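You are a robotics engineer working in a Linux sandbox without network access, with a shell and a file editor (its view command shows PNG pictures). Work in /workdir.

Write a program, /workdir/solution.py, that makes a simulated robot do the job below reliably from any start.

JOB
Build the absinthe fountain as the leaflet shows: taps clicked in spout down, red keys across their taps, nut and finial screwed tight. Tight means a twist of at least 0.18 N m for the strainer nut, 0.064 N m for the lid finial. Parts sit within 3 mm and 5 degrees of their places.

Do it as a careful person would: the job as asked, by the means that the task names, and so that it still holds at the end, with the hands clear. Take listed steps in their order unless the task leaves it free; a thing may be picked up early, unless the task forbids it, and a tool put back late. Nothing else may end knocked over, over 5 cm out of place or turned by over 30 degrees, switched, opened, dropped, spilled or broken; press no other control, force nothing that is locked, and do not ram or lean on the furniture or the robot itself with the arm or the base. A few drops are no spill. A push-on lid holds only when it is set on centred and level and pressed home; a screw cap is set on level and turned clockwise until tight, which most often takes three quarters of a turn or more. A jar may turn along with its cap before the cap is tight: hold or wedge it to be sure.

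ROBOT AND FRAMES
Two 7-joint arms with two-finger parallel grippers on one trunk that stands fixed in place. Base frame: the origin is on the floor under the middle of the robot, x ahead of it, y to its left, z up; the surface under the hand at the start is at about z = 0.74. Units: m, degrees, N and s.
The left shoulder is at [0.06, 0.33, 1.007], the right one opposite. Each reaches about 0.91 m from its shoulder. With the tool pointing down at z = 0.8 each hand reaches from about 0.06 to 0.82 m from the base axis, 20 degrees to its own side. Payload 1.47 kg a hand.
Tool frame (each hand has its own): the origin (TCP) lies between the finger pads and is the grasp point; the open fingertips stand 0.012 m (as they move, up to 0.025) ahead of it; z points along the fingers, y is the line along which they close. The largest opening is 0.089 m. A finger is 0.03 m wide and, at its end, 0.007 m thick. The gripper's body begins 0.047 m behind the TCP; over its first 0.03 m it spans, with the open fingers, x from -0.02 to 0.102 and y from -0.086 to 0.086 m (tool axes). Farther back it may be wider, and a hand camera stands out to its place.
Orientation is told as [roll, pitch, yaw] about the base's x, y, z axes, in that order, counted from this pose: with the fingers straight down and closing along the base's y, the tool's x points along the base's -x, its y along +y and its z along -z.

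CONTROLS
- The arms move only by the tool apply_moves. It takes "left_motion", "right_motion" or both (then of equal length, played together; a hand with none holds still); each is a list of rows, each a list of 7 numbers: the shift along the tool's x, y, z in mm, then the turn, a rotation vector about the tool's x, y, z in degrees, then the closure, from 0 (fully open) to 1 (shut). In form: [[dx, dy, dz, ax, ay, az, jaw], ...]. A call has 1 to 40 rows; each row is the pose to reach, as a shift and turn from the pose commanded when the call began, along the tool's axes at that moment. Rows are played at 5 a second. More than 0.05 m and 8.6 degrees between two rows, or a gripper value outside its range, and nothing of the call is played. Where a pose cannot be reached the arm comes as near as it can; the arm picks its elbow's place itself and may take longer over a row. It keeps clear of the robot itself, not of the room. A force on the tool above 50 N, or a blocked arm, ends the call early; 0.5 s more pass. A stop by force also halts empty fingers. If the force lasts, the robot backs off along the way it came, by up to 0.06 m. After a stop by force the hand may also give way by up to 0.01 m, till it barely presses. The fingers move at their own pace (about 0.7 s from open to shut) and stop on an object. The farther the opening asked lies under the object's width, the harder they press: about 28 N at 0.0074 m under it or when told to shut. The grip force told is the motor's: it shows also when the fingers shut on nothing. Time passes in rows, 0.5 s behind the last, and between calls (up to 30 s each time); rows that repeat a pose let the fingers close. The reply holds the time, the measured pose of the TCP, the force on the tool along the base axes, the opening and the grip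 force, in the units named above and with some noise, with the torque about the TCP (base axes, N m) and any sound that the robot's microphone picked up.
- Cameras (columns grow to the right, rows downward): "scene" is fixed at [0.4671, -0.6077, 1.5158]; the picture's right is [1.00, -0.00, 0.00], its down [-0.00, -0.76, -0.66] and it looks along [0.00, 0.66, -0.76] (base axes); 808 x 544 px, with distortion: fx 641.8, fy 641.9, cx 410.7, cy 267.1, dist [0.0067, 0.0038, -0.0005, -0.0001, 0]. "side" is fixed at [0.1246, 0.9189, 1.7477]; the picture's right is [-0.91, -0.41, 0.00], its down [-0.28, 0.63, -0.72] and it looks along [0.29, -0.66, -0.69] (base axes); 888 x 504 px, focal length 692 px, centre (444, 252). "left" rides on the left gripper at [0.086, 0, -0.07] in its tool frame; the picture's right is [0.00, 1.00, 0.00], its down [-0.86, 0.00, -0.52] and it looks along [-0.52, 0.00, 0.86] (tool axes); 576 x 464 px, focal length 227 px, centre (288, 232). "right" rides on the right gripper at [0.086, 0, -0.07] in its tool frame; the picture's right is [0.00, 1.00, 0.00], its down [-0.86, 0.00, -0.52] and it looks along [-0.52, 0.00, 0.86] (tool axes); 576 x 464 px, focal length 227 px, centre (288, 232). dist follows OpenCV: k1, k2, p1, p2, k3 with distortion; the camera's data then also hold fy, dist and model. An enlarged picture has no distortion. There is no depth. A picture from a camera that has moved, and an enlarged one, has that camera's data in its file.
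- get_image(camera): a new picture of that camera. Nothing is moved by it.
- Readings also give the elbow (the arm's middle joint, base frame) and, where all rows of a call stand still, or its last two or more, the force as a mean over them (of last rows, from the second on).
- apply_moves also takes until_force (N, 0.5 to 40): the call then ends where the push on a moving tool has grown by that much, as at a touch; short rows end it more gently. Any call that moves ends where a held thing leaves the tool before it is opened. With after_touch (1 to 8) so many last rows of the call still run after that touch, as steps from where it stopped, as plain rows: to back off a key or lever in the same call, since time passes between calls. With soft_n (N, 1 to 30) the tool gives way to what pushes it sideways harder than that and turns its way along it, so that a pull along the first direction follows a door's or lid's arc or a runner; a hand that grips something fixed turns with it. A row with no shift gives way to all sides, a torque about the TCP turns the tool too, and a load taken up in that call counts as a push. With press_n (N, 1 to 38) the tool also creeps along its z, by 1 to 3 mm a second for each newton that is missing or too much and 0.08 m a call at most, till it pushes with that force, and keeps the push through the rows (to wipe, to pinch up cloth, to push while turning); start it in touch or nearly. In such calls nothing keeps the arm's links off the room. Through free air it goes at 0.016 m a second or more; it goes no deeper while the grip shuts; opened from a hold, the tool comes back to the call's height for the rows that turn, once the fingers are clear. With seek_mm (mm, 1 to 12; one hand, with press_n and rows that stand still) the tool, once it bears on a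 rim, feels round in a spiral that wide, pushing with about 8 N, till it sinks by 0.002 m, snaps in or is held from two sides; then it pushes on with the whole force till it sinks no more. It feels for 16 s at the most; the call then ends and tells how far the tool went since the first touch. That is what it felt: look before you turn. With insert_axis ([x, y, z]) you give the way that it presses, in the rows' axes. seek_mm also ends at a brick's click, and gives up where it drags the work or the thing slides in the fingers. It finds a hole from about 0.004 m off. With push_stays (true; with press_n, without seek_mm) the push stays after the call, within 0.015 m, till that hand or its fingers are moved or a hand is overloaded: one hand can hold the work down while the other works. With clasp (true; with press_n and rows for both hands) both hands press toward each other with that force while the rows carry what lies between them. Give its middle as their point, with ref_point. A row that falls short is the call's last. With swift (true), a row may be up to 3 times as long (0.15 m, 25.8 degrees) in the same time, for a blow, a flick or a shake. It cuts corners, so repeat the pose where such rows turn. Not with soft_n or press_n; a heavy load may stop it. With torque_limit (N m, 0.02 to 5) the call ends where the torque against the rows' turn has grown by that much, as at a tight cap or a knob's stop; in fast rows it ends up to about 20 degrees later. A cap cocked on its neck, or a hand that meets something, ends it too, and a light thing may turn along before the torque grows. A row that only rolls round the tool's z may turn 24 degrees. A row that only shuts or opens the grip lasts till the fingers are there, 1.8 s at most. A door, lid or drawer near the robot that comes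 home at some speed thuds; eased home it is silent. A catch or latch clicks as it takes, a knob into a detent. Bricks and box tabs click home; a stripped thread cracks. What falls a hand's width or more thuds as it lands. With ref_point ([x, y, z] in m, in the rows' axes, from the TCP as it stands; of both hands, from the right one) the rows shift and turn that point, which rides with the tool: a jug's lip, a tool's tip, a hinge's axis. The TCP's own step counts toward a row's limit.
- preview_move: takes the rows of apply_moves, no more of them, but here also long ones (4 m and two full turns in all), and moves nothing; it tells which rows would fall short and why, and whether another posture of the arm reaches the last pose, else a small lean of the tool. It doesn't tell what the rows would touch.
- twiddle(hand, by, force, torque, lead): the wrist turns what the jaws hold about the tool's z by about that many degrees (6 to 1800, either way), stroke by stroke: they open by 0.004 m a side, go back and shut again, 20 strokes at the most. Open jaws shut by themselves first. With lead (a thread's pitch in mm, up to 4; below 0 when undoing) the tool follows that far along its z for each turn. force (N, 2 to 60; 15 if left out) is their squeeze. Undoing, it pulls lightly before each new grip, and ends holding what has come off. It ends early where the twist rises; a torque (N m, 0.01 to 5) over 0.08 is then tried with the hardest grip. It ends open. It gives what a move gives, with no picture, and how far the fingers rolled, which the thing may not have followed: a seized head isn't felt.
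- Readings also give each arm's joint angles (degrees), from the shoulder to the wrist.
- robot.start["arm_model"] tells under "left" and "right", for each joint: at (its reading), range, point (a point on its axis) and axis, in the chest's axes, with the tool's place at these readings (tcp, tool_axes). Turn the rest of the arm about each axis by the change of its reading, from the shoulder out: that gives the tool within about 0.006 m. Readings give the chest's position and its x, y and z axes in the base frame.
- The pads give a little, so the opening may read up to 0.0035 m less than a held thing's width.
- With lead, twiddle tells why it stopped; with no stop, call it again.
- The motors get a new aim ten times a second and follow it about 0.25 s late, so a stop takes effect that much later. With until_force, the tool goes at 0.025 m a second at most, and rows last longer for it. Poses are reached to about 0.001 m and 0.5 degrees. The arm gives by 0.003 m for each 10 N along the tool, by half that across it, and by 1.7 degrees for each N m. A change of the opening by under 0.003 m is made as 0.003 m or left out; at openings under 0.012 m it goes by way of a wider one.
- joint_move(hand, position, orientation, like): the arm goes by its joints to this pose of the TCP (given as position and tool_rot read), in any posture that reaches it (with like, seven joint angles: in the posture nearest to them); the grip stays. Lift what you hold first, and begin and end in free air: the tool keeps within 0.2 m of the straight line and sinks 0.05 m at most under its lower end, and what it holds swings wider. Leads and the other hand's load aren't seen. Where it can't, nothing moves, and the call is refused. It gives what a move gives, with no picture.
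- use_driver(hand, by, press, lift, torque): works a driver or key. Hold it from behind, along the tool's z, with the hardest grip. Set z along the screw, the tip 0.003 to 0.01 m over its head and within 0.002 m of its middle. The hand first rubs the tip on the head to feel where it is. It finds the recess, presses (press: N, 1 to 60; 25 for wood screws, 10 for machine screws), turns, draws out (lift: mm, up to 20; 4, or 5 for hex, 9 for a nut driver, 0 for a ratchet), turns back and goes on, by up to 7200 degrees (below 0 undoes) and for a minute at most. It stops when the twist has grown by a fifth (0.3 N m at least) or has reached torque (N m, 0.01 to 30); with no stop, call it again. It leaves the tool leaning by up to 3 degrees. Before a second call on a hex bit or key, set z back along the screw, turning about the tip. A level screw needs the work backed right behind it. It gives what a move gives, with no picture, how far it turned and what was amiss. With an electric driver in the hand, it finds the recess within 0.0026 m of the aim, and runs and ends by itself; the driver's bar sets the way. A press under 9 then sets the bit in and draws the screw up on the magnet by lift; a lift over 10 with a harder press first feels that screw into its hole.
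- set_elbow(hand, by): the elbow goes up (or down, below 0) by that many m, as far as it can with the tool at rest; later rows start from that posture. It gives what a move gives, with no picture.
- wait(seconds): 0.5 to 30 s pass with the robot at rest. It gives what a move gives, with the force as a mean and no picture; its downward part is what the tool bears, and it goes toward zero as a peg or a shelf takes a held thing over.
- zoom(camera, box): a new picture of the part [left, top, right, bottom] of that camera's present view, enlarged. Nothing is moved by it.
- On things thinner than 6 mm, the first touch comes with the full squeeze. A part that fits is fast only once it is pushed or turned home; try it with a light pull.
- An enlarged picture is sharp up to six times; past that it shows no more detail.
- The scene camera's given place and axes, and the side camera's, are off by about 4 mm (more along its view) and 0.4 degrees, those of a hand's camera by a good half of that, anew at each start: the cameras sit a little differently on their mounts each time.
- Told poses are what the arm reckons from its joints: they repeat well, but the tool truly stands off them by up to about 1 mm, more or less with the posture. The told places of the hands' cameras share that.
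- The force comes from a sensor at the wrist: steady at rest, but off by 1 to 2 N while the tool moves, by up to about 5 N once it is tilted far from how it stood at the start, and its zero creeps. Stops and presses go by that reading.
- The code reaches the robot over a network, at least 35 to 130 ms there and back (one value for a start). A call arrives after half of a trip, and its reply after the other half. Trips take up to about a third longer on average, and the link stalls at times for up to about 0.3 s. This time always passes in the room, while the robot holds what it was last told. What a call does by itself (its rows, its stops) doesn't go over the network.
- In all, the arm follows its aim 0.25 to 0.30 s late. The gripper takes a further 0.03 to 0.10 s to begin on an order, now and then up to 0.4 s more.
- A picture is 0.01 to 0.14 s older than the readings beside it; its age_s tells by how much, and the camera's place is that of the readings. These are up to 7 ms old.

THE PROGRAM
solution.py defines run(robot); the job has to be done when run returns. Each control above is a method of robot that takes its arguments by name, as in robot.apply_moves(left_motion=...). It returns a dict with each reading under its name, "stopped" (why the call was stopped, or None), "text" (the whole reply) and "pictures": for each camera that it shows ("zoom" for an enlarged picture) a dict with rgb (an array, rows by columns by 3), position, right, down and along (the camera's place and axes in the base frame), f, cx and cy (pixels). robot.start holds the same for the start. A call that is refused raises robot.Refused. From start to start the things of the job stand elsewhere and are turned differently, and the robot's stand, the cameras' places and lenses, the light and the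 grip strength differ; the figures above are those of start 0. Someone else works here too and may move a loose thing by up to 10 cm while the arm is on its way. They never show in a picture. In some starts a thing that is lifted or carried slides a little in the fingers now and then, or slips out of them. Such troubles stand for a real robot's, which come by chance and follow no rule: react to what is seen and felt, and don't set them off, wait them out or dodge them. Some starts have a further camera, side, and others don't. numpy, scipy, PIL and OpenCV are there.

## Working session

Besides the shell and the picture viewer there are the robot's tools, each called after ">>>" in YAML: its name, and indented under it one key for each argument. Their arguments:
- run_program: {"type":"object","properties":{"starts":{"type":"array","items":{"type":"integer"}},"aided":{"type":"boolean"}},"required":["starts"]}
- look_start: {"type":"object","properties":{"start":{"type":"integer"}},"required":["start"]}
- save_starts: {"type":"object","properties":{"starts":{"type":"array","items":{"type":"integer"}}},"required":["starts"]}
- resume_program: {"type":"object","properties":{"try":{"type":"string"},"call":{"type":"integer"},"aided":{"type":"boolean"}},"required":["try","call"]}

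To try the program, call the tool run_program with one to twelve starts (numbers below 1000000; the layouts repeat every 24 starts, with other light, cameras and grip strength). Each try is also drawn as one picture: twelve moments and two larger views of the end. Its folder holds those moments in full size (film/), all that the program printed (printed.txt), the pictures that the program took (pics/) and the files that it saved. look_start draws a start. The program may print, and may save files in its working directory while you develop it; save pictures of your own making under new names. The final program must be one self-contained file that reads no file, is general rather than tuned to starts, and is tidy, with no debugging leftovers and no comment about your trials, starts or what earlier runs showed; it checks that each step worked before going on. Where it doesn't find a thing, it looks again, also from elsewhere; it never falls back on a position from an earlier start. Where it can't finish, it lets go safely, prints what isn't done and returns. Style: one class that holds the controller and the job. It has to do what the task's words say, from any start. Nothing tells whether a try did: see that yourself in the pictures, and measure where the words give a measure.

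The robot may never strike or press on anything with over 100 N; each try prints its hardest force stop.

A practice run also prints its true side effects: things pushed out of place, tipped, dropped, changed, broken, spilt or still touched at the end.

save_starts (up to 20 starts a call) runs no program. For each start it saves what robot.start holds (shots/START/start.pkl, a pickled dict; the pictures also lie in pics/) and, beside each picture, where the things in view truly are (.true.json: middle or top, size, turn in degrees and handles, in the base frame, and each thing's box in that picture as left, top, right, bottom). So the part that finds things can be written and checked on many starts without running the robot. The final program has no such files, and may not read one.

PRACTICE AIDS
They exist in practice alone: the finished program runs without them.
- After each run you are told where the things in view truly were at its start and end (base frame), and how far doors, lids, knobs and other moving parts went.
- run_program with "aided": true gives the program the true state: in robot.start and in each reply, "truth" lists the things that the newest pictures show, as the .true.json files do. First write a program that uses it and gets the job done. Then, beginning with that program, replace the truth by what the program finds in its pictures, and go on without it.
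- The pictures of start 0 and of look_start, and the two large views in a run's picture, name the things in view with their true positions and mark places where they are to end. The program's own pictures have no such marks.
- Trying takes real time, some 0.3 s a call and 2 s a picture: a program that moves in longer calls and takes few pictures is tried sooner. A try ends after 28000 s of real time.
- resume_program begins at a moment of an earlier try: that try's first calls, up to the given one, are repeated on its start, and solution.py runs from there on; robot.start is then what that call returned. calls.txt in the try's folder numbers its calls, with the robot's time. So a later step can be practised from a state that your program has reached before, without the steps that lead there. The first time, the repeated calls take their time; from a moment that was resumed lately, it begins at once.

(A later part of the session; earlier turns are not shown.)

```bash
cd /workdir; cat src/f_builder.py src/c_parts.py
```

```text
# ---------------------------------------------------------------- the controller and the job

class Setback(Exception):
    """Something went wrong that calls for a fresh look and another try."""


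class Refusal(Setback):
    """The robot has refused a call."""


class FountainBuilder:
    def __init__(self, robot):
        self.robot, self.reading = robot, robot.start
        self.random = np.random.default_rng(0)
        self.lenses = {hand: robot.start["pictures"][hand] for hand in HANDS}
        self.cameras = {}
        self.grips = {hand: None for hand in HANDS}
        self.held = {hand: None for hand in HANDS}
        self.jaws = {hand: FULL_OPENING for hand in HANDS}
        self.aim = {hand: self.tool(hand) for hand in HANDS}
        self.things = []
        self.area = np.array(WORKSPACE)
        self.clutter = cells(WORKSPACE, 15 * MM, TABLE + 0.2).reshape(-1, 3)
        self.snaps = 0
        self.doubt = 0.0
        self.surveyed = False
        self.drawn_nearer = False

    # ------------------------------------------------------------ readings

    def tool(self, hand):
        turned = Rotation.from_euler("xyz", self.reading[hand + "_tool_rot"], degrees=True).as_matrix()
        return pose(self.reading[hand + "_position"], turned @ DOWN)

    def joints(self, hand):
        return np.array(self.reading[hand + "_joint angles"], float)

    def opening(self, hand):
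        return min(round(self.reading[hand + "_grip_width"] / MM), FULL_OPENING)

    def force(self, hand):
        return np.array(self.reading[hand + "_ft_force"])

    def twist(self, hand, thing):
        """The torque on a hand about the axis of an upright thing."""
        return self.reading[hand + "_moment"][2] + np.cross((self.tool(hand) - thing.pose)[:3, 3], self.force(hand))[2]

    def command(self, control, **arguments):
        """Calls a control, keeps its readings and notices what has left a hand. Tells whether it was stopped."""
        try:
            self.reading = getattr(self.robot, control)(**arguments)
        except self.robot.Refused as refusal:
            raise Refusal(f"{control} was refused: {refusal}") from refusal
        stopped = self.reading["stopped"] or ""
        self.snaps += "snap" in self.reading["text"]
        for hand, hold in self.held.items():
            if hold:
                hold.thing.pose = self.tool(hand) @ hold.offset
                if self.opening(hand) < 2 or ("left the tool" in stopped and hand in stopped):
                    self.held[hand] = None
                    raise Setback(f"the {hold.thing.kind} slipped out of the {hand} hand")
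        return bool(stopped)

    def rest(self, seconds=0.5):
        self.command("wait", seconds=seconds)

    def report(self, text):
        print(f"{self.reading['clock']:.0f} s: {text}")

    def all(self, kind):
        return [thing for thing in self.things if thing.kind == kind]

    def loose(self, kind):
        return [thing for thing in self.all(kind) if not thing.built]

    def fountain(self):
        return [thing for thing in self.things if thing.built]

    @property
    def foot(self):
        return self.all("foot")[0]

    # ------------------------------------------------------------ moving

    def play(self, ways, **options):
        """Plays rows for one hand or both, given as tool poses or as (tool pose, opening). Tells whether it was stopped."""
        motions = {}
        for hand, rows in ways.items():
            motion = motions[hand + "_motion"] = []
            for row in rows:
                tool, self.jaws[hand] = row if isinstance(row, tuple) else (row, self.jaws[hand])
                d, r = difference(self.aim[hand], tool)
                motion.append([*(d / MM).tolist(), *r.tolist(), float(np.clip(1 - self.jaws[hand] / FULL_OPENING, 0, 1))])
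            self.aim[hand] = tool
        stopped = True
        try:
            stopped = self.command("apply_moves", **motions, **options)
        finally:
            if stopped or "press_n" in options:
                self.aim.update({hand: self.tool(hand) for hand in ways})
        return stopped

    def move(self, hand, goal, step=15 * MM, swing=5.0, **options):
        """Moves the tool straight to the goal, with the grip as it is. Tells whether it stopped short."""
        tools = between(self.aim[hand], goal, step, swing)
        if any(self.play({hand: tools[first:first + 40]}, **options) for first in range(0, len(tools), 40)):
            return True
        d, r = difference(self.tool(hand), goal)
        if np.linalg.norm(d) < 4 * MM and np.linalg.norm(r) < 3:
            return False
        self.aim[hand] = self.tool(hand)
        return True

    def relax(self, *hands):
        """Takes the aim of these hands back to where they really are, so that they stop pushing."""
        self.play({hand: [pose((self.tool(hand) - self.aim[hand])[:3, 3] * t) @ self.aim[hand] for t in (0.3, 0.6, 1)] for hand in hands})

    def set_jaws(self, hand, opening):
        if opening:
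            self.held[hand] = None
        self.play({hand: [(self.aim[hand], opening)] * 2})

    def world(self, hand, without=None, extra=()):
        """The points that this hand has to keep off."""
        own = self.held[hand] and self.held[hand].thing
        things = [thing for thing in self.things if thing is not own and thing is not without]
        other = OTHER[hand]
        return cKDTree(np.vstack([self.clutter, skin_of(*things), arm_skin(other, self.joints(other), self.opening(other)), *extra]))

    def load(self, hand):
        """The hand's solids and those of what it holds, in the tool frame."""
        hold = self.held[hand]
        return join(gripper(self.opening(hand)), moved(hold.offset, SHAPES[hold.thing.kind]) if hold else NOTHING)

    def pass_to(self, hand, goal):
        """Turns the joints evenly to a posture. Tells whether the robot went along."""
        start = self.joints(hand)
        count = int(np.ceil((np.abs(goal - start) / (35, 35, 50, 45, 60, 60, 120)).max() - 0.005))
        for q in np.linspace(start, goal, count + 1)[1:]:
            tool = forward(hand, q)[0]
            turned = Rotation.from_matrix(tool[:3, :3] @ DOWN).as_euler("xyz", degrees=True)
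            stopped = True
            try:
                stopped = self.command("joint_move", hand=hand, position=tool[:3, 3].tolist(), orientation=turned.tolist(), like=q.tolist())
            except Refusal:
                return False
            finally:
                self.aim[hand] = self.tool(hand) if stopped else tool
            if stopped:
                raise Setback(f"the {hand} arm was stopped on its way")
        return True

    def travel(self, hand, joints):
        """Takes the arm to a posture, round everything that is known."""
        solids, world = self.load(hand), self.world(hand)
        for spread in (0, 12, 25, 40):
            way = route(hand, self.joints(hand), joints, solids, world, self.random, spread)
            if way and all(self.pass_to(hand, goal) for goal in way):
                return
        raise Setback(f"no way for the {hand} arm")

    def park(self, hand):
        out_of_the_way = pose((0.36, 0.48 * SIDE[hand], 1.12), rot(2, 180 + 20 * SIDE[hand]) @ rot(1, 10) @ DOWN)
        self.travel(hand, follow(hand, out_of_the_way[None, None])[1][0, 0])

    def approach(self, stance):
        """Takes an empty hand to where it stands back from its grip, with the jaws wide enough to see past."""
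        roomy = room(stance.hand, stance.joints[2], gripper(50), self.world(stance.hand)) > 5 * MM
        self.set_jaws(stance.hand, max(opening_for(stance.grip), 50 * roomy))
        self.travel(stance.hand, stance.joints[2])

    def close_on(self, hand, tool, grip):
        """Brings the open pads to the tool pose and shuts them."""
        self.move(hand, tool @ shift(z=-BACK_OFF + 5))
        self.set_jaws(hand, opening_for(grip))
        self.grips[hand] = grip
        stopped = self.move(hand, tool @ shift(z=-8), step=5 * MM, until_force=6)
        stopped = stopped or self.move(hand, tool, step=2 * MM, until_force=6)
        if stopped and np.linalg.norm(difference(self.tool(hand), tool)[0]) > 2 * MM:
            raise Setback(f"the {hand} hand met something before it could grip")
        self.set_jaws(hand, 0)
        self.check_grip(hand)

    def shaky(self, hand):
        """Whether the held thing has slid far from where it was gripped."""
        return np.linalg.norm((self.held[hand].offset @ self.grips[hand].tool)[:3, 3]) > 12 * MM

    def check_grip(self, hand):
        width = self.grips[hand].width
        if not -4 < self.opening(hand) - width < 3:
            raise Setback(f"the {hand} hand closed to {self.opening(hand)} mm instead of {width}")

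    def release(self, hand):
        """Lets go and backs off along the fingers, unless the hand is free already."""
        grip, self.grips[hand] = self.grips[hand], None
        if grip:
            self.set_jaws(hand, opening_for(grip))
            if self.play({hand: between(self.aim[hand], self.aim[hand] @ shift(z=-BACK_OFF), 8 * MM, 5)}):
                raise Setback(f"the {hand} hand was caught as it drew back")


# ---------------------------------------------------------------- the things on the table (mm, upright, origin at the bottom)

def elbow_pipe():
    """The tap's spout: out of the valve, round a bend and down."""
    knots = np.array([(-9, 0), (-18, 0), (-22.2, -0.8), (-25.7, -3.2), (-28, -6.7), (-28.9, -10.8), (-30.1, -18.9)], float)
    pieces = join(*[moved(shift(a[0], 0, a[1]) @ turn(1, heading((b - a)[::-1])), rod("steel", 3, 0, np.linalg.norm(b - a)))
                    for a, b in zip(knots, knots[1:])])
    pieces["joins"] = 0
    pieces["joins"][-1, 1] = SHARP
    return pieces


SHAPES = {
    "foot": join(lathe("steel", (66.5, 0), (67, 6), (39.5, 21), (19, 34), (19, 40)), rod("steel", 9, 40, 139),
                 box("steel", (-6, 6), (-6, 6), (139, 158)), rod("steel", 3.7, 158, 192.3)),
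    "sleeve": join(rod("green", 15.8, 0, 100), *[ring(r, z) for r in (9.5, 10.7) for z in (0, 100)]),
    "hub": join(box("brass", (-26.7, 26.7), (-26.7, 26.7), (0.3, 25.7)), rod("brass", 22, 25.7, 29.8), ring(5, 29.8),
                box("", (-6.6, 6.6), (-6.6, 6.6), (0.1, 0.1)),
                *[moved(turn(2, a), box("", (26.9, 26.9), (-5.6, 5.6), (8.4, 17.6))) for a in (0, 90, 180, 270)]),
    "tap": join(rod("steel", 9.5, -9, 11), ring(5.7, 11), rod("steel", 4.3, -18.7, -9), elbow_pipe(),
                moved(turn(1, 90), join(rod("steel", 4.5, 8, 39), rod("steel", 9, 39, 43))),
                box("steel", (43, 56), (-4.7, 4.7), (-4, 4))),
    "key": join(lathe("brass", (2.8, 0), (3.9, 2.5), (3.9, 15)), rod("brass", 7.4, 15, 18),
                box("red", (-11.3, 11.3), (-2.8, 2.8), (18, 31.6))),
    "seal": join(rod("black", 21, 0, 8), ring(4.7, 8), ring(4.7, 0)),
    "bowl": join(lathe("glass", (27.3, 0), (40.2, 9), (48, 17.2), (51.3, 25), (52, 31), (52, 85)), ring(49, 85)),
    "nut": join(rod("brass", 11, 0, 52), rod("brass", 12.8, 52, 68), ring(4.9, 0)),
    "lid": join(lathe("steel", (48, 0), (48, 6), (54, 6), (54, 9), (40, 18), (24, 23.2), (11, 26), (11, 39)),
                rod("steel", 2.7, 39, 50.5)),
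    "finial": join(lathe("brass", (11.5, 0), (11.5, 18), (9.7, 23), (6.5, 28), (3.8, 31), (0.7, 33)), ring(4.3, 0)),
    "tap holder": box("black", (-30, 30), (-105, 105), (0, 16)),
    "key holder": box("black", (-20, 20), (-105, 105), (0, 16)),
}

SKINS = {kind: surface(solids, (2 if kind in ("tap", "key") else 3) * MM) for kind, solids in SHAPES.items()}

# How each kind may stand or lie, the usual way first: its turn from upright, and its height (mm) where it sits in a holder.
UPRIGHT = np.eye(4)
RESTS = {
    "foot": [(UPRIGHT, 0)],
    "bowl": [(UPRIGHT, 0)],
    "lid": [(UPRIGHT, 0)],
    "sleeve": [(UPRIGHT, 0), (turn(1, 90), 0)],
    "hub": [(UPRIGHT, 0), (turn(1, 90), 0)],
    "nut": [(turn(1, 88), 0), (UPRIGHT, 0), (turn(1, 180), 0)],
    "key": [(UPRIGHT, 0), (UPRIGHT, 6), (turn(0, 104), 0)],
    "finial": [(turn(1, 100), 0), (UPRIGHT, 0)],
    "tap holder": [(UPRIGHT, 0)],
    "key holder": [(UPRIGHT, 0)],
    "seal": [(UPRIGHT, 0)],
    "tap": [(turn(0, 90), 0), (turn(0, -90), 0)],
}
COUNT = {"tap": 4, "key": 4}
TAP_SLOTS = shift(-17.5, np.array([-78, -26, 26, 78]), 25)

# The moves that leave a kind looking and fitting the same.
ROUND = turn(2, np.arange(0, 360, 15))
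SYMMETRY = {
    "sleeve": np.concatenate([ROUND, shift(z=100) @ turn(0, 180) @ ROUND]),
    "seal": np.concatenate([ROUND, shift(z=8) @ turn(0, 180) @ ROUND]),
    "hub": ROUND[::6], "key": ROUND[::12], "tap": ROUND[:1],
    "foot": ROUND, "bowl": ROUND, "nut": ROUND, "lid": ROUND, "finial": ROUND,
}

# Where the pads may close on each kind: a frame whose y is the closing line, the width there,
# and how far past that point the fingertips should reach (mm).
PINCHES = {
    "foot": [(shift(z=184), 7.4, 12), (shift(z=62), 18, 15)],
    "sleeve": [(shift(z=82), 31.6, 17)],
    "hub": [(shift(z=14), 54, 12)],
    "tap": [(shift(-25, 0, -3) @ turn(2, a), 6, 9) for a in (0, 180)]
    + [(shift(10, 0, -3.85) @ turn(0, 90) @ turn(2, a), 29.7, 8) for a in (0, 180)],
    "key": [(shift(z=26), 5.6, 6), (shift(z=25) @ turn(2, 90), 22.6, 8)],
    "seal": [(shift(z=6.5), 42, 5)],
    "bowl": [(shift(0, 49.3, 76) @ turn(2, a), 5.5, 15) for a in (0, 180)],
    "nut": [(shift(z=60), 25.6, 12), (shift(z=20), 22, 10)],
    "lid": [(shift(z=33), 22, 6)],
    "finial": [(shift(z=11), 23, 9)],
}
# Less sure pinches, for a thing that can't be reached otherwise.
AWKWARD_PINCHES = {
    "hub": [(shift(z=14) @ turn(2, 45), 75, 12)],
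    "key": [(shift(z=z) @ turn(2, sense * a), width, 8) for z, a, width in ((19, 22, 14.8), (25, 60, 22.4)) for sense in (-1, 1)],
    "nut": [(shift(z=34) @ turn(0, a), 68, 10) for a in (-90, 90)],
    "finial": [(shift(z=16.5) @ turn(1, -10) @ turn(0, a), 33.5, 9) for a in (-90, 90)],
}


def resting(kind, rest):
    """The pose of a kind that rests with its middle over the origin."""
    turned, height = rest
    points = apply(turned, SKINS[kind])
    low, high = points.min(0), points.max(0)
    return pose((-(low[0] + high[0]) / 2, -(low[1] + high[1]) / 2, height * MM - low[2])) @ turned


def make_thing(kind, at):
    """A thing is built once it is on the fountain, and done once it has been seen to sit there as it should."""
    return Record(kind=kind, pose=at, built=False, done=False, score=0.0, rivals=[], turned=0.0)


def solids_of(*things):
    return join(NOTHING, *[moved(thing.pose, SHAPES[thing.kind]) for thing in things])


def skin_of(*things):
    return np.vstack([np.zeros((0, 3))] + [apply(thing.pose, SKINS[thing.kind]) for thing in things])


# ---------------------------------------------------------------- the leaflet

# The parts in their order: what each sits on and where, how far out it is lined up, and from how much higher it comes (mm).
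LEAFLET = {
    "sleeve": ("foot", [shift(z=40)], 159, 25),
    "hub": ("foot", [shift(z=140)], 59, 25),
    "tap": ("hub", turn(2, [0, 90, 180, 270]) @ shift(70.5, 0, 13) @ turn(2, 180), 18, 35),
    "key": ("tap", [shift(z=-4) @ turn(2, 90)], 20, 25),
    "seal": ("foot", [shift(z=170)], 29, 25),
    "bowl": ("foot", [shift(z=178)], 21, 25),
    "nut": ("foot", [shift(z=183)], 16, 75),
    "lid": ("bowl", [shift(z=79)], 12, 25),
    "finial": ("lid", [shift(z=39)], 17, 25),
}
# For the screwed parts: the pitch (mm), the turns down to the seat, the twist that counts as tight (N m), how far past
# the seat the stroke that gets there may go on unchecked, and how far each further pull goes (degrees).
THREADS = {"nut": Record(pitch=1.1, turns=6, tight=0.18, rush=36, pull=18),
           "finial": Record(pitch=1.0, turns=3, tight=0.064, rush=0, pull=11)}


def seats_for(kind, built):
    """The free seats that the built things offer to a kind."""
    name, mates, hover, rise = LEAFLET[kind]
    seats = [Record(parent=parent, mate=mate, hover=hover, rise=rise, outward=-mate[:3, 0] if kind == "tap" else Z)
             for parent in built if parent.kind == name for mate in mates]
    return [seat for seat in seats
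            if all(np.linalg.norm((thing.pose - place_of(seat))[:3, 3]) > 0.02 for thing in built if thing.kind == kind)]


def outward(seat):
    return seat.parent.pose[:3, :3] @ seat.outward


def place_of(seat, out=0.0):
    """The pose of a thing that is so many mm out from its seat."""
    return pose(outward(seat) * out * MM) @ seat.parent.pose @ seat.mate


def leads(seat):
    """Moves from a seat to places along the way to it."""
    out = outward(seat) * seat.hover * MM
    return [pose(out * t) for t in np.linspace(0, 1, int(seat.hover / 45) + 2)[1:]] + [pose(out + Z * seat.rise * MM)]
```

```bash
cd /workdir; cat src/d_vision.py; sed -n 1,125p src/e_planning.py
```

```text
# ---------------------------------------------------------------- fitting solids to pictures

def make_view(picture, camera, blockers):
    """A picture as log-chroma and log-brightness, with its camera's pose and what stands in the way."""
    r, g, b = np.moveaxis(np.log(cv2.GaussianBlur(picture["rgb"].astype(np.float32), (0, 0), 0.8) + 10), -1, 0)
    return Record(colours=np.dstack([r - g, b - g, (r + g + b) / 5]), camera=camera, eye=camera[:3, 3], f=picture["f"],
                  centre=np.array([picture["cx"], picture["cy"]]) - 0.5, blockers=blockers)


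def project(view, points):
    p = (points - view.eye) @ view.camera[:3, :3]
    return (p[..., :2] / np.maximum(p[..., 2:], 1e-3) * view.f + view.centre).astype(np.float32)


def sample(image, pixels):
    """The image's values at these pixels, zero outside of it."""
    values = ndimage.map_coordinates
    if image.ndim == 2:
        return values(image, [pixels[..., 1], pixels[..., 0]], order=1, output=np.float32)
    return np.stack([sample(image[..., i], pixels) for i in range(image.shape[2])], -1)


def in_picture(view, points, border=3):
    pixels = project(view, points)
    return ((pixels > border) & (pixels < np.array(view.colours.shape[1::-1]) - 1 - border)).all(-1)


def trace(view, solids, blockers, reach):
    """The strongest picture edges within reach of each visible point on the solids' edges."""
    pixel = np.linalg.norm(solids["frame"][:, :3, 3].mean(0) - view.eye) / view.f
    points, tangents = edges(solids, view.eye, max(8 * pixel, MM) if pixel < 0.4 * MM else 3 * pixel)
    normals = np.cross(unit(points - view.eye), tangents)
    keep = in_picture(view, points) & (np.linalg.norm(normals, axis=1) > 0.25)
    keep[keep] = ~hidden(blockers, view.eye, points[keep], 0.3 * MM)
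    points, tangents, normals = points[keep], tangents[keep], unit(normals[keep])
    n = int(reach / pixel) + 6
    across = points[:, None] + normals[:, None] * (np.arange(-n, n + 1) * pixel)[:, None]
    colours = sum(sample(view.colours, project(view, across + tangents[:, None] * k * pixel)) for k in (-2, 0, 2)) / 3
    change = np.linalg.norm(colours[:, 2:] - colours[:, :-2], axis=-1)
    left, middle, right = change[:, :-2], change[:, 1:-1], change[:, 2:]
    height = (change - ndimage.grey_opening(change, (1, 9)))[:, 1:-1]
    height *= (middle >= left) & (middle > right) & in_picture(view, across[:, 2:-2], 5)
    place = np.arange(2 - n, n - 1) + (right - left) / (2 * np.maximum(2 * middle - left - right, 1e-6))
    best = np.argsort(-height, axis=1)[:, :5]
    height = np.take_along_axis(height, best, 1)
    return Record(points=points, normals=normals, pixel=pixel, offsets=np.take_along_axis(place, best, 1) * pixel,
                  strengths=height ** 2 / (height ** 2 + 0.04 ** 2))


def agreement(found, shifts, blur):
    """How well each picture edge agrees with model edges that are shifted along their normals."""
    return found.strengths * np.exp(-0.5 * ((shifts[..., None] - found.offsets) / np.hypot(blur, found.pixel)) ** 2)


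def leverage(found, body):
    """How far each edge point moves along its normal for each of the body's free motions."""
    arm = found.points - apply(body.pose, body.pivot)
    return np.hstack([found.normals, np.cross(arm, found.normals)]) @ body.freedom


def nudge(body, amounts):
    motion, pivot = body.freedom @ amounts, apply(body.pose, body.pivot)
    body.pose = pose(pivot + motion[:3], Rotation.from_rotvec(motion[3:]).as_matrix()) @ pose(-pivot) @ body.pose
    body.moved = body.moved + amounts


def make_body(solids, at, shifts, turns, axes=np.eye(3), pivot=None):
    """Solids to be fitted; shifts (mm) and turns (degrees) tell how unsure the pose is along and about the axes."""
    freedom = np.kron(np.eye(2), axes) * np.r_[np.ones(3) * shifts * MM, np.radians(np.ones(3) * turns)]
    pivot = solids["frame"][:, :3, 3].mean(0) if pivot is None else pivot
    return Record(solids=solids, pose=at, freedom=freedom, pivot=pivot, moved=np.zeros(6), quality=0.0, seen=0)


def best_guess(traces, levers, blurs, guesses, random):
    """The amounts of the free motions that put most edge points on picture edges, found by improving on the guesses."""
    count = sum(map(len, levers))
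    for blur in blurs:
        scores = -0.004 * count * (guesses ** 2).sum(1)
        for found, lever in zip(traces, levers):
            every = len(lever) // 150 + 1
            few = Record(offsets=found.offsets[::every], strengths=found.strengths[::every], pixel=found.pixel)
            scores += every * agreement(few, guesses @ lever[::every].T, blur).max(-1).sum(-1)
        elite = guesses[np.argsort(-scores)[:20]]
        jitter = np.minimum(0.4, 0.6 * blur / np.sqrt(sum((lever ** 2).sum(0) for lever in levers) / (count + 1) + 1e-12))
        guesses = np.vstack([elite, np.repeat(elite, 20, 0) + random.normal(size=(400, len(jitter))) * jitter])
    return elite[0]


def fit(views, bodies, slack=0.8 * MM):
    """Moves the bodies onto the edges in the views. Each view but the first may itself be off by the slack."""
    def look(body, reach):
        others = [moved(b.pose, opaque(b.solids)) for b in bodies if b is not body]
        return [trace(view, moved(pose(drift) @ body.pose, body.solids),
                      join(view.blockers, *[moved(pose(drift), other) for other in others]), reach)
                for view, drift in zip(views, drifts)]

    def place(body, spread, coarse, fine):
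        radius = np.linalg.norm(surface(body.solids, 10 * MM) - body.pivot, axis=1).max()
        reach = 2.5 * spread * np.hypot(np.abs(body.freedom[:3]).max(), 0.7 * radius * np.abs(body.freedom[3:]).max())
        traces = look(body, np.clip(reach, 3 * MM, 25 * MM))
        nudge(body, best_guess(traces, [leverage(found, body) for found in traces], np.geomspace(max(reach / 8, coarse), fine, 5),
                               random.normal(size=(1200, 6)) * 1.2 * spread, random))

    drifts = np.zeros((len(views), 3))
    random = np.random.default_rng(0)
    for body in bodies:
        place(body, 1, max(slack, 0.3 * MM), max(slack / 2, 0.3 * MM))
    if slack and len(views) > 1:
        for j, traces in enumerate(zip(*[look(body, 3 * slack) for body in bodies])):
            drifts[j] = slack * best_guess(traces, [found.normals * slack for found in traces], np.geomspace(slack / 2, 0.3 * MM, 3),
                                           random.normal(size=(600, 3)), random)
        for body in bodies:
            body.pose = pose(drifts[0]) @ body.pose
        drifts -= drifts[0].copy()
        for body in bodies:
            place(body, 0.4, 0.6 * MM, 0.3 * MM)

    size = 6 * len(bodies)
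    for blurs in ((1.0, 0.7, 0.5), (0.5, 0.3, 0.2), (0.2, 0.2)):
        rows = []
        for i, body in enumerate(bodies):
            for j, found in enumerate(look(body, 2.5 * blurs[0] * MM)):
                lever = np.zeros((len(found.points), size + drifts.size))
                lever[:, 6 * i:6 * i + 6] = leverage(found, body)
                lever[:, size + 3 * j:size + 3 * j + 3] = found.normals * slack * (j > 0)
                rows.append((body, found, lever))
        before = np.r_[np.concatenate([body.moved for body in bodies]), drifts.ravel() / (slack + 1e-12)]
        step = np.zeros(len(before))
        for blur in blurs:
            normal, pull = np.eye(len(step)), -before
            for _, found, lever in rows:
                match = agreement(found, lever @ step, blur * MM)
                target = np.take_along_axis(found.offsets, match.argmax(1)[:, None], 1)[:, 0]
                weighted = lever.T * match.max(1) / (0.4 * MM + 2 * found.pixel) ** 2
                normal, pull = normal + weighted @ lever, pull + weighted @ target
            step = np.linalg.solve(normal, pull)
        for i, body in enumerate(bodies):
            nudge(body, step[6 * i:6 * i + 6])
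        drifts += step[size:].reshape(-1, 3) * slack
    for body in bodies:
        match = np.concatenate([agreement(found, lever @ step, 0.3 * MM).max(1) for b, found, lever in rows if b is body])
        body.quality, body.seen = match.sum() / (len(match) + 5), len(match)
    return drifts


# ---------------------------------------------------------------- planning: room, grips and routes

AMPLE = 15 * MM
BACK_OFF = 60.0
LIFT = [shift(z=45)]
# Shut fingers that lie just over the lid's shoulder, ready to hold it down.
PRESSES = [Record(tool=shift(43, 0, 30) @ turn(1, lean) @ pose(rotation=DOWN) @ turn(2, roll) @ shift(z=-fingertip(0)), width=0, spare=0, cost=0)
           for lean, roll in product((60, 70, 80), (-90, 90))]


def room_for(solids, world):
    """How far the solids stay from the world's points, up to an ample distance."""
    centres, radii = solids["frame"][:, :3, 3], np.linalg.norm(half_sizes(solids), axis=1) + AMPLE
    close = world.query(centres, distance_upper_bound=radii.max())[0] < radii
    if not close.any():
        return AMPLE
    near = np.unique(np.concatenate(world.query_ball_point(centres[close], radii[close], return_sorted=False)))
    return min(AMPLE, distance(solids[close], world.data[near]).min())


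def room(hand, joints, solids, world):
    """How far an arm, with these solids on its tool, stays from the world and the table."""
    tool, elbow, wrist = forward(hand, joints)
    centres, radii = arm_balls(tool, elbow, wrist)
    solids = moved(tool, solids)
    gaps = np.minimum(world.query(centres, distance_upper_bound=0.12)[0], centres[:, 2] - TABLE) - radii
    return min(gaps.min(), lowest(solids).min() - TABLE, room_for(solids, world))


def crowding(gap):
    """The cost of having little room."""
    return np.inf if gap < MM else 2 * (1 - gap / AMPLE) ** 2 + 2 * MM / gap


def cheapest(bounds, evaluate, tries=np.inf):
    """The cheapest of some options; evaluate(i) gives option i or None, and costs no less than bounds[i]."""
    best = None
    for count, i in enumerate(np.argsort(bounds)):
        if count >= tries or not bounds[i] < (best.cost if best else np.inf):
            break
        option = evaluate(i)
        if option and option.cost < (best.cost if best else np.inf):
            best = option
    return best


def struck(points, leaning, offsets, low, high, margin):
    """For each offset (aside, past) of the pads in a leaning frame, whether they meet points that lie low to high mm to a side."""
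    x, y, z = apply(np.linalg.inv(leaning), points).T / MM
    near = (np.abs(y) > low) & (np.abs(y) < high) & (z > -40) & (z < 20) & (np.abs(x) < 32)
    return ((np.abs(x[near] - offsets[:, :1]) < 16 + margin) & (z[near] < offsets[:, 1:] + margin)).any(1)


@lru_cache(None)
def grip_choices(kind, awkward=False):
    """For each pinch and lean of the hand, the grips that the kind's own shape allows, best first."""
    choices, pinches = [], AWKWARD_PINCHES.get(kind, []) if awkward else PINCHES[kind]
    for (frame, width, depth), lean in product(pinches, np.arange(-180, 180, 5 if kind == "tap" else 10)):
        leaning = frame @ pose(rotation=DOWN) @ turn(1, lean)
        offsets = np.array(list(product(np.arange(-13, 13.1), np.arange(2, depth + 0.1))))
        if kind != "bowl":
            offsets = offsets[~struck(SKINS[kind], leaning, offsets, width / 2 + 1, width / 2 + 8, 0.4)]
        aside, past = offsets.T
        costs = 4 / np.minimum(15 - np.abs(aside), past) + np.abs(aside) / 20 + (depth - past) / 20
        order = np.argsort(costs)
        tools = leaning @ shift(aside, 0, past - fingertip(width))
        choices.append(Record(leaning=leaning, width=width, offsets=offsets[order], tools=tools[order],
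                              grips=[Record(tool=tools[i], width=width, spare=14, cost=costs[i]) for i in order]))
    return [choice for choice in choices if choice.grips]


def grips(kind, places, supports, awkward=False):
    """The best grip for each pinch and lean with which the pads clear the table and the supports at all the places."""
    best = []
    for choice in grip_choices(kind, awkward):
        tools = np.array(places)[:, None] @ choice.tools
        tips = tools[..., 2, :] @ shift([-16, -16, 16, 16], np.array([-1, 1, -1, 1]) * (choice.width / 2 + 14), fingertip(choice.width))[:, :, 3].T
        usable = ((tips.min(-1) > TABLE + 1.3 * MM) & (tools[..., 2, 2] < 0)).all(0)
        for place in places if usable.any() else ():
            usable &= ~struck(supports, place @ choice.leaning, choice.offsets, choice.width / 2 - 1.5, choice.width / 2 + 15, 1.5)
        if usable.any():
            best.append(choice.grips[usable.argmax()])
    return best


def opening_for(grip):
    return min(round(grip.width) + grip.spare, FULL_OPENING)


def stances(hand, chosen, places, leads, world):
    """For each grip that can be used at one of the places, the cheapest way to stand so, by the grip's id.

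    The hand must be able to back off along its fingers, and to carry the thing along the leads (moves in the room).
    """
    tools = places[None] @ np.array([grip.tool for grip in chosen]).reshape(-1, 1, 4, 4)
    g, p = np.nonzero(tools[..., 2, 2] < -0.1)
    if not len(g):
        return {}
    ways = np.stack([tools[g, p], tools[g, p] @ shift(z=-25), tools[g, p] @ shift(z=-BACK_OFF)]
                    + [lead @ tools[g, p] for lead in leads], 1)
    strain, joints = follow(hand, ways)
    strain += 0.7 * (1 + ways[:, 0, 2, 2])

    def evaluate(i):
        solids = gripper(opening_for(chosen[g[i]]))
        gaps = []
        for q in joints[i]:
            gaps.append(room(hand, q, solids, world))
            if gaps[-1] < MM:
                return None
        body = room(hand, joints[i, 0], solids[12:], world)
        return Record(cost=strain[i] + crowding(min(gaps)) / 3 + crowding(body - 3 * MM) + crowding(gaps[2] - 4 * MM),
                      hand=hand, grip=chosen[g[i]], index=p[i], joints=joints[i], tool=ways[i, 0])

    found = [cheapest(np.where(g == k, strain, np.inf), evaluate, 8) for k in np.unique(g)]
    return {(hand, id(stance.grip)): stance for stance in found if stance}


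def swept(stance):
    """Points on the arm in each posture of a stance."""
    return [arm_skin(stance.hand, joints, opening_for(stance.grip)) for joints in stance.joints]
```

```bash
cd /workdir; for s in 0 2 3 5; do echo "--- $s"; grep -h "^== take key\|inspect key\|key sits\|key is\|step nut\|tight\|no hand" runs/052_start$s/log.txt | cut -c1-130; done; cat dev/wrap.py | head -120
```

```text
--- 0
== take key at [0.717 0.027 0.74 ] w=22.4 right lean 40 cost 1.8 -> right lean 40 cost 1.3 
   inspect key [-0.1 -0.3  0.3] [ 0.4 -0.1 -3.7]
== #596 1042s the key is off its seat: 0.5 mm, 3.7 degrees
   inspect key [ 0.6 -0.7  0.8] [ 1.4  0.1 -4.2]
== #608 1068s the key is off its seat: 1.2 mm, 4.4 degrees
   inspect key [ 0.  -1.4  0.4] [-0.6 -0.1 -1.4]
== #633 1119s the key sits: 1.4 mm, 1.5 degrees
== take key at [0.496 0.023 0.742] w=22.6 left lean 30 cost 1.3 -> left lean 30 cost 1.2 
   inspect key [ 0.3 -0.2  0.1] [ 0.5 -0.1  0.4]
== #679 1206s the key sits: 0.4 mm, 0.7 degrees
== take key at [ 0.377 -0.134  0.742] w=22.6 left lean 0 cost 1.3 -> left lean 0 cost 1.0 
   inspect key [-0.  -1.   0.1] [-1.9  0.5 -1.5]
== #730 1305s the key sits: 1.0 mm, 2.5 degrees
== take key at [ 0.486 -0.23   0.74 ] w=22.6 right lean 0 cost 0.9 -> right lean 0 cost 1.0 
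   inspect key [ 0.4  0.4 -0.5] [-0.2  0.1  3. ]
== #773 1385s the key is off its seat: 0.7 mm, 3.0 degrees
   inspect key [ 0.2  0.7 -0.1] [-0.7  0.2 -0.7]
== #786 1412s the key sits: 0.7 mm, 1.0 degrees
== step nut at call 953 clock 1780.5 real 2003 cpu 506
== step nut at call 1021 clock 1932.1 real 2205 cpu 542
== #1120 2130s the nut is tight at 0.42 N m
== #1285 2472s the finial is tight at 0.17 N m
   inspect key [ 0.  -0.3 -0.7] [-0.4  2.1 -5.8]
== #1319 2562s the key is off its seat: 0.7 mm, 6.2 degrees
   inspect key [-0.1  0.7  0.3] [0.4 0.2 0.2]
== #1346 2612s the key sits: 0.8 mm, 0.5 degrees
   inspect key [ 0.3 -0.1  0. ] [ 0.4 -0.1  1.6]
== #1361 2644s the key sits: 0.3 mm, 1.6 degrees
   inspect key [-0.6  0.1  0.1] [ 1.3  0.1 -5.3]
== #1376 2676s the key is off its seat: 0.6 mm, 5.4 degrees
   inspect key [ 0.   0.3 -0.3] [-0.5 -0.5  0.4]
== #1401 2725s the key sits: 0.4 mm, 0.8 degrees
   inspect key [-0.7 -0.2 -1. ] [-0.4 -0.  -3.8]
== #1413 2753s the key is off its seat: 1.2 mm, 3.8 degrees
== #1417 2767s SETBACK no hand can get at the key
   inspect key [-0.3  0.2 -0.2] [ 0.4 -1.  -5.9]
== #1464 2893s the key is off its seat: 0.4 mm, 6.0 degrees
== #1468 2906s SETBACK no hand can get at the key
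   inspect key [-0.   0.1  0. ] [-0.6 -0.8 -1.7]
== #1516 3024s the key sits: 0.1 mm, 2.0 degrees
--- 2
== take key at [ 0.788 -0.089  0.74 ] w=22.4 right lean 30 cost 2.9 -> right lean 30 cost 1.2 
   inspect key [-0.1  0.5  0.6] [2.9 0.5 5.5]
== #629 1088s the key is off its seat: 0.8 mm, 6.2 degrees
   inspect key [-0.5  0.2  0.6] [1.7 1.1 5.8]
== #642 1114s the key is off its seat: 0.8 mm, 6.2 degrees
   inspect key [-0.1  0.3  0.3] [ 0.4 -0.6  3.5]
== #669 1161s the key is off its seat: 0.4 mm, 3.6 degrees
   inspect key [ 0.3 -1.7  0.4] [-1.3  1.6  0.7]
== #695 1209s the key sits: 1.7 mm, 2.2 degrees
== take key at [ 0.427 -0.216  0.742] w=22.6 right lean 0 cost 1.4 -> right lean 0 cost 1.0 
   inspect key [-0.2  0.3 -0.5] [0.4 1.8 6.5]
== #751 1304s the key is off its seat: 0.6 mm, 6.7 degrees
   inspect key [-0.   0.1 -0.5] [0.1 1.6 3.5]
== #763 1329s the key is off its seat: 0.5 mm, 3.9 degrees
   inspect key [-0.1  0.6 -0.4] [0.9 0.6 0.8]
== #788 1376s the key sits: 0.7 mm, 1.3 degrees
== take key at [ 0.648 -0.286  0.742] w=22.6 right lean 20 cost 1.2 -> right lean 20 cost 1.2 
   inspect key [-0.2 -0.2 -0.5] [-0.8 -0.1  0.4]
== #831 1448s the key sits: 0.6 mm, 0.9 degrees
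== take key at [ 0.515 -0.347  0.742] w=22.6 right lean 10 cost 1.0 -> right lean 10 cost 1.1 
   inspect key [ 0.4 -1.3  0.6] [-1.9 -0.7 -7.5]
== #875 1521s the key is off its seat: 1.5 mm, 7.8 degrees
   inspect key [ 0.3 -1.5  0.6] [-2.2 -0.1 -7.6]
== #887 1547s the key is off its seat: 1.6 mm, 8.0 degrees
   inspect key [-0.2  1.   0.6] [ 1.2 -0.5 -1.9]
== #911 1594s the key sits: 1.2 mm, 2.3 degrees
== step nut at call 1082 clock 1977.2 real 2320 cpu 558
== step nut at call 1145 clock 2118.0 real 2469 cpu 586
== #1241 2311s the nut is tight at 0.27 N m
== #1503 2790s the finial is tight at 0.22 N m
   inspect key [ 0.1  2.1 -1.5] [-0.4 -0.3 -0.4]
== #1542 2890s the key sits: 2.6 mm, 0.6 degrees
   inspect key [-0.3  0.3 -0. ] [-0.3 -0.1  1.9]
== #1558 2926s the key sits: 0.4 mm, 1.9 degrees
   inspect key [-0.5 -1.  -1.9] [-1.2 -0.  -2.2]
== #1572 2957s the key sits: 2.2 mm, 2.6 degrees
   inspect key [-0.5 -0.2 -0.5] [-0.3  0.9 -2.7]
== #1585 2986s the key sits: 0.8 mm, 2.9 degrees
--- 3
== take key at [ 0.501 -0.056  0.74 ] w=22.6 right lean 20 cost 1.2 -> right lean 20 cost 1.2 
   inspect key [0.2 2.9 0.6] [2.9 0.7 2.6]
== #649 1126s the key is off its seat: 2.9 mm, 4.0 degrees
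   inspect key [-0.1  2.9  0.6] [3.  1.1 2.7]
== #661 1153s the key is off its seat: 3.0 mm, 4.2 degrees
   inspect key [-0.1  0.7  0. ] [1.7 0.4 3.6]
== #686 1202s the key is off its seat: 0.8 mm, 4.0 degrees
   inspect key [ 0.2 -1.3  0.3] [-1.9 -0.4 -0.1]
== #710 1245s the key sits: 1.4 mm, 1.9 degrees
== take key at [ 0.377 -0.328  0.742] w=22.6 right lean 20 cost 1.2 -> right lean 20 cost 1.1 
   inspect key [-0.4 -0.5 -0.4] [-0.4  0.5 -2.3]
== #752 1320s the key sits: 0.8 mm, 2.4 degrees
== take key at [ 0.469 -0.324  0.742] w=22.6 right lean 10 cost 1.1 -> right lean 10 cost 0.9 
   inspect key [-0.4  0.3 -0.2] [ 0.2  0.6 -3.9]
== #794 1403s the key is off its seat: 0.6 mm, 3.9 degrees
   inspect key [0.3 0.5 0.2] [-0.4 -0.6  0.7]
== #806 1427s the key sits: 0.6 mm, 1.0 degrees
== take key at [ 0.472 -0.204  0.742] w=22.6 right lean 10 cost 1.0 -> right lean 10 cost 1.0 
   inspect key [-0.7 -0.5  0.4] [-1.1  0.8 -5.8]
== #852 1505s the key is off its seat: 0.9 mm, 5.9 degrees
   inspect key [-0.6 -1.   0.5] [-2.   0.5 -5.4]
== #864 1527s the key is off its seat: 1.3 mm, 5.8 degrees
   inspect key [0.1 0.4 0.1] [ 1.2 -0.  -1.7]
== #888 1568s the key sits: 0.5 mm, 2.1 degrees
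== step nut at call 977 clock 1729.9 real 1876 cpu 443
== step nut at call 1040 clock 1861.6 real 1998 cpu 468
== step nut at call 1069 clock 1912.2 real 2084 cpu 474
== step nut at call 1106 clock 1986.3 real 2206 cpu 546
== #1209 2226s the nut is tight at 0.29 N m
== #1380 2570s the finial is tight at 0.15 N m
   inspect key [ 0.4 -1.5  0.4] [-2.8 -1.  -0.4]
== #1413 2657s the key sits: 1.6 mm, 3.0 degrees
   inspect key [ 0.5 -0.4 -0.8] [-0.3  0.5 -2.2]
== #1426 2686s the key sits: 1.0 mm, 2.3 degrees
   inspect key [0.  0.7 0.2] [ 1.4 -0.2  0.9]
== #1439 2713s the key sits: 0.7 mm, 1.7 degrees
   inspect key [-0.3 -0.  -0.2] [-0.4  0.8 -1.6]
== #1452 2741s the key sits: 0.4 mm, 1.8 degrees
--- 5
== take key at [ 0.732 -0.114  0.74 ] w=22.6 right lean 20 cost 1.9 -> right lean 20 cost 1.1 
   inspect key [-0.1  0.2 -0.2] [ 1.1 -0.7 -0.6]
== #553 1013s the key sits: 0.3 mm, 1.4 degrees
== take key at [0.552 0.034 0.742] w=22.6 right lean 30 cost 1.4 -> right lean 30 cost 1.2 
   inspect key [ 0.1 -0.1  0.5] [-1.1  0.2  0. ]
== #601 1104s the key sits: 0.5 mm, 1.1 degrees
== take key at [ 0.481 -0.242  0.742] w=22.6 right lean 10 cost 1.0 -> right lean 10 cost 1.0 
   inspect key [ 0.  -0.7  0.1] [-1.3 -0.2 -7.1]
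== #647 1189s the key is off its seat: 0.7 mm, 7.2 degrees
   inspect key [ 0.  -0.4  0.1] [-0.9 -0.7 -5.1]
== #659 1217s the key is off its seat: 0.5 mm, 5.2 degrees
   inspect key [0.  0.  0.2] [ 0.7 -0.1  0.1]
== #684 1265s the key sits: 0.2 mm, 0.7 degrees
== take key at [ 0.495 -0.158  0.739] w=22.6 right lean 0 cost 1.0 -> right lean 0 cost 0.9 
   inspect key [ 0.2  0.9 -0.2] [0.4 0.5 5.1]
== #724 1340s the key is off its seat: 0.9 mm, 5.1 degrees
   inspect key [-0.5  0.6 -0.1] [-0.3  2.   4.1]
== #736 1364s the key is off its seat: 0.8 mm, 4.5 degrees
   inspect key [-0.2 -0.  -0.4] [-0.3  0.4 -3.8]
== #761 1411s the key is off its seat: 0.4 mm, 3.9 degrees
   inspect key [ 0.3 -0.2 -0.3] [-0.4  0.5 -0.1]
== #786 1458s the key sits: 0.5 mm, 0.7 degrees
== step nut at call 868 clock 1616.3 real 1791 cpu 385
== step nut at call 941 clock 1761.8 real 1953 cpu 410
== #1038 1960s the nut is tight at 0.27 N m
== #1203 2305s the finial is tight at 0.23 N m
   inspect key [ 0.3 -0.5 -0.2] [-1.   0.4  3.4]
== #1238 2391s the key is off its seat: 0.6 mm, 3.6 degrees
   inspect key [-0.1 -0.3 -0.1] [-0.9 -0.2 -1.4]
== #1265 2442s the key sits: 0.3 mm, 1.6 degrees
   inspect key [0.  1.  0.3] [ 1.8 -0.2  0.3]
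== #1278 2473s the key sits: 1.1 mm, 1.8 degrees
   inspect key [ 0.1 -0.1 -0.4] [-1.  -0.9  2.4]
== #1291 2501s the key sits: 0.4 mm, 2.7 degrees
   inspect key [-0.7 -0.1  0.1] [ 0.7  1.7 -0. ]
== #1305 2526s the key sits: 0.7 mm, 1.8 degrees


# ================= development wrapper
import pickle, base64, time, zlib, traceback, re
LOG = open("log.txt", "w")
class Proxy:
    def __init__(s, robot, n=0):
        s._r, s.n, s.Refused = robot, n, robot.Refused
        s.start = robot.start
    def __getattr__(s, name):
        f = getattr(s._r, name)
        def call(**kw):
            s.n += 1
            try: L = f(**kw)
            except s.Refused as e:
                log(f"#{s.n} {name} REFUSED {e}"); raise
            if name not in ("zoom", "wait"):
                hs = [h for h in HANDS if h + "_motion" in kw or kw.get("hand") == h]
                t = " | ".join(f"{h[0]} p={np.round(np.array(L[h+'_position'])*1000,1).tolist()} r={L[h+'_tool_rot']} F={L[h+'_ft_force']} M={L[h+'_moment']} w={L[h+'_grip_width']*1000:.1f}" for h in hs)
                rows = [kw[h + "_motion"] for h in hs if h + "_motion" in kw]
                ex = {k: v for k, v in kw.items() if k not in ("left_motion", "right_motion", "hand", "position", "orientation", "like")}
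                log(f"#{s.n} {L['clock']} {name[:5]} {[(len(r), np.round(r[-1],1).tolist()) for r in rows] or ''} {ex or ''} {t} {(L['stopped'] or '')[:70]} {' '.join(re.findall('heard.*', L['text']))}".replace(", ", ","))
            return L
        return call
def log(t): LOG.write(t + "\n"); LOG.flush()
def overlay(view, bodies):
    im = (255 * (view.rgb / 255.) ** (1 / 1.3)).astype(np.uint8).copy()
    for k, b in enumerate(bodies):
        p, _ = edges(moved(b.pose, b.solids), view.eye, max(0.5 * MM, 5 * np.linalg.norm(b.pose[:3, 3] - view.eye) / view.f))
        p = p[((p - view.eye) @ view.camera[:3, 2] > 0.01)]
        p = p[~hidden(view.blockers, view.eye, p, 0.3 * MM)]
        for u, w in project(view, p) + 0.5:
            if 0 <= u < im.shape[1] - 1 and 0 <= w < im.shape[0] - 1: im[int(w):int(w) + 2, int(u):int(u) + 2] = [(0, 255, 0), (0, 200, 255), (255, 0, 255)][k % 3]
    return im
_make_view = make_view
def make_view(picture, camera, blockers):
    v = _make_view(picture, camera, blockers); v.rgb = picture["rgb"]; v.lens = {k: picture[k] for k in ("f", "cx", "cy")}; return v
_route = route
def route(hand, start, goal, solids, world, random, spread):
    t = time.process_time(); w = _route(hand, start, goal, solids, world, random, spread)
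    if w is None or spread:
        log(f"   route {hand} spread {spread} {w and len(w)} {time.process_time()-t:.0f}s")
        if w is None and spread == 0: pickle.dump((hand, start, goal, solids, world.data.astype(np.float32)), open(f"route{int(time.time()-T0)}.pkl", "wb"))
    return w
class Dev(FountainBuilder):
    k = 0
    def measure(self, views, things, bodies):
        before = [b.pose.copy() for b in bodies]
        import copy; b0 = copy.deepcopy(bodies)
        super().measure(views, things, bodies)
        self.k += 1; name = f"m{self.robot.n:04d}_{self.k % 100:02d}_{things[0].kind}"
        ims = [overlay(v, bodies) for v in views]; H = max(i.shape[0] for i in ims)
        cv2.imwrite(name + ".jpg", np.hstack([np.pad(i, ((0, H - i.shape[0]), (0, 0), (0, 0))) for i in ims])[..., ::-1])
        pickle.dump(([dict(rgb=cv2.imencode(".jpg", v.rgb, [1, 97])[1], lens=v.lens, camera=v.camera, blockers=v.blockers, hands=v.hands) for v in views], b0), open(name + ".pkl", "wb"))
        log(f"   {name} " + " ".join(f"q={b.quality:.2f}/{b.seen} d={np.round((apply(b.pose,b.pivot)-apply(p,b.pivot))/MM,1).tolist()} r={np.round(Rotation.from_matrix(b.pose[:3,:3]@p[:3,:3].T).as_rotvec(degrees=True),1).tolist()}" for b, p in zip(bodies, before)).replace(", ", ","))
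    def report(self, text):
        super().report(text); log(f"== #{self.robot.n} {self.reading['clock']:.0f}s {'SETBACK ' * isinstance(text, Setback)}{text}")
    def twist(self, hand, thing):
        t = super().twist(hand, thing)
        if self.jaws[hand] == 0: log(f"   twist {t:.3f} from {thing.turned:.0f}")
        return t
    def inspect(self, thing, stance=None):
        r = super().inspect(thing, stance); d, a = difference(place_of(thing.seat) @ SYMMETRY[thing.kind][thing.index], thing.pose)
        log(f"   inspect {thing.kind} {np.round(d/MM,1)} {np.round(a,1)}"); return r
    def survey(self):
        super().survey(); log("   survey " + " ".join(f"{t.kind}({t.pose[0,3]*1000:.0f},{t.pose[1,3]*1000:.0f},{angle(t.pose[:3,2],Z):.0f};{t.score:.2f})" for t in self.things if not t.built or t.kind == "foot"))
    def plan_turning(self, thing):
        s = super().plan_turning(thing); log(f"== turning {s.hand} lean {angle(s.tool[:3,2],-Z):.0f} arc {s.arc.first}..{s.arc.last} cost {s.cost:.1f}"); return s
    def take(self, plan):
        f = lambda s: f"{s.hand} lean {angle(s.tool[:3,2],-Z):.0f} cost {s.cost:.1f}" if hasattr(s, "tool") else "held"
        log(f"== take {plan.thing.kind} at {np.round(plan.thing.pose[:3,3],3)} w={plan.pick.grip.width} {f(plan.pick)} -> {f(plan.put)} {'STOPOVER' * hasattr(plan, 'place')}{'RELAY' * hasattr(plan, 'meeting')}")
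        return super().take(plan)
    def step(self, kind):
        state = {k: v for k, v in self.__dict__.items() if k not in ("robot", "reading")}
        state["lenses"] = {h: dict(l, rgb=np.zeros(l["rgb"].shape[:2] + (0,))) for h, l in self.lenses.items()}
        pickle.dump((self.robot.n, state), open(f"s{self.robot.n:04d}_{kind}.pkl", "wb"))
        log(f"== step {kind} at call {self.robot.n} clock {self.reading['clock']} real {time.time()-T0:.0f} cpu {time.process_time():.0f}")
        if kind == UNTIL or (self.doubt >= STOP_DOUBT): raise KeyboardInterrupt
        super().step(kind)
UNTIL = None; STOP_DOUBT = 9; STATE = None; T0 = time.time()
def main(b): b.build(); b.stand_clear()
def run(robot):
    if STATE:
        n, state = pickle.loads(zlib.decompress(base64.b64decode(STATE)))
        b = Dev.__new__(Dev); b.__dict__.update(state); b.robot = Proxy(robot, n); b.reading = robot.start
    else: b = Dev(Proxy(robot))
    try: main(b)
    except KeyboardInterrupt: pass
    except Exception: t = traceback.format_exc(); log(t); print(t[-150:])
    print(f"calls {b.robot.n} real {time.time()-T0:.0f} cpu {time.process_time():.0f}")
```

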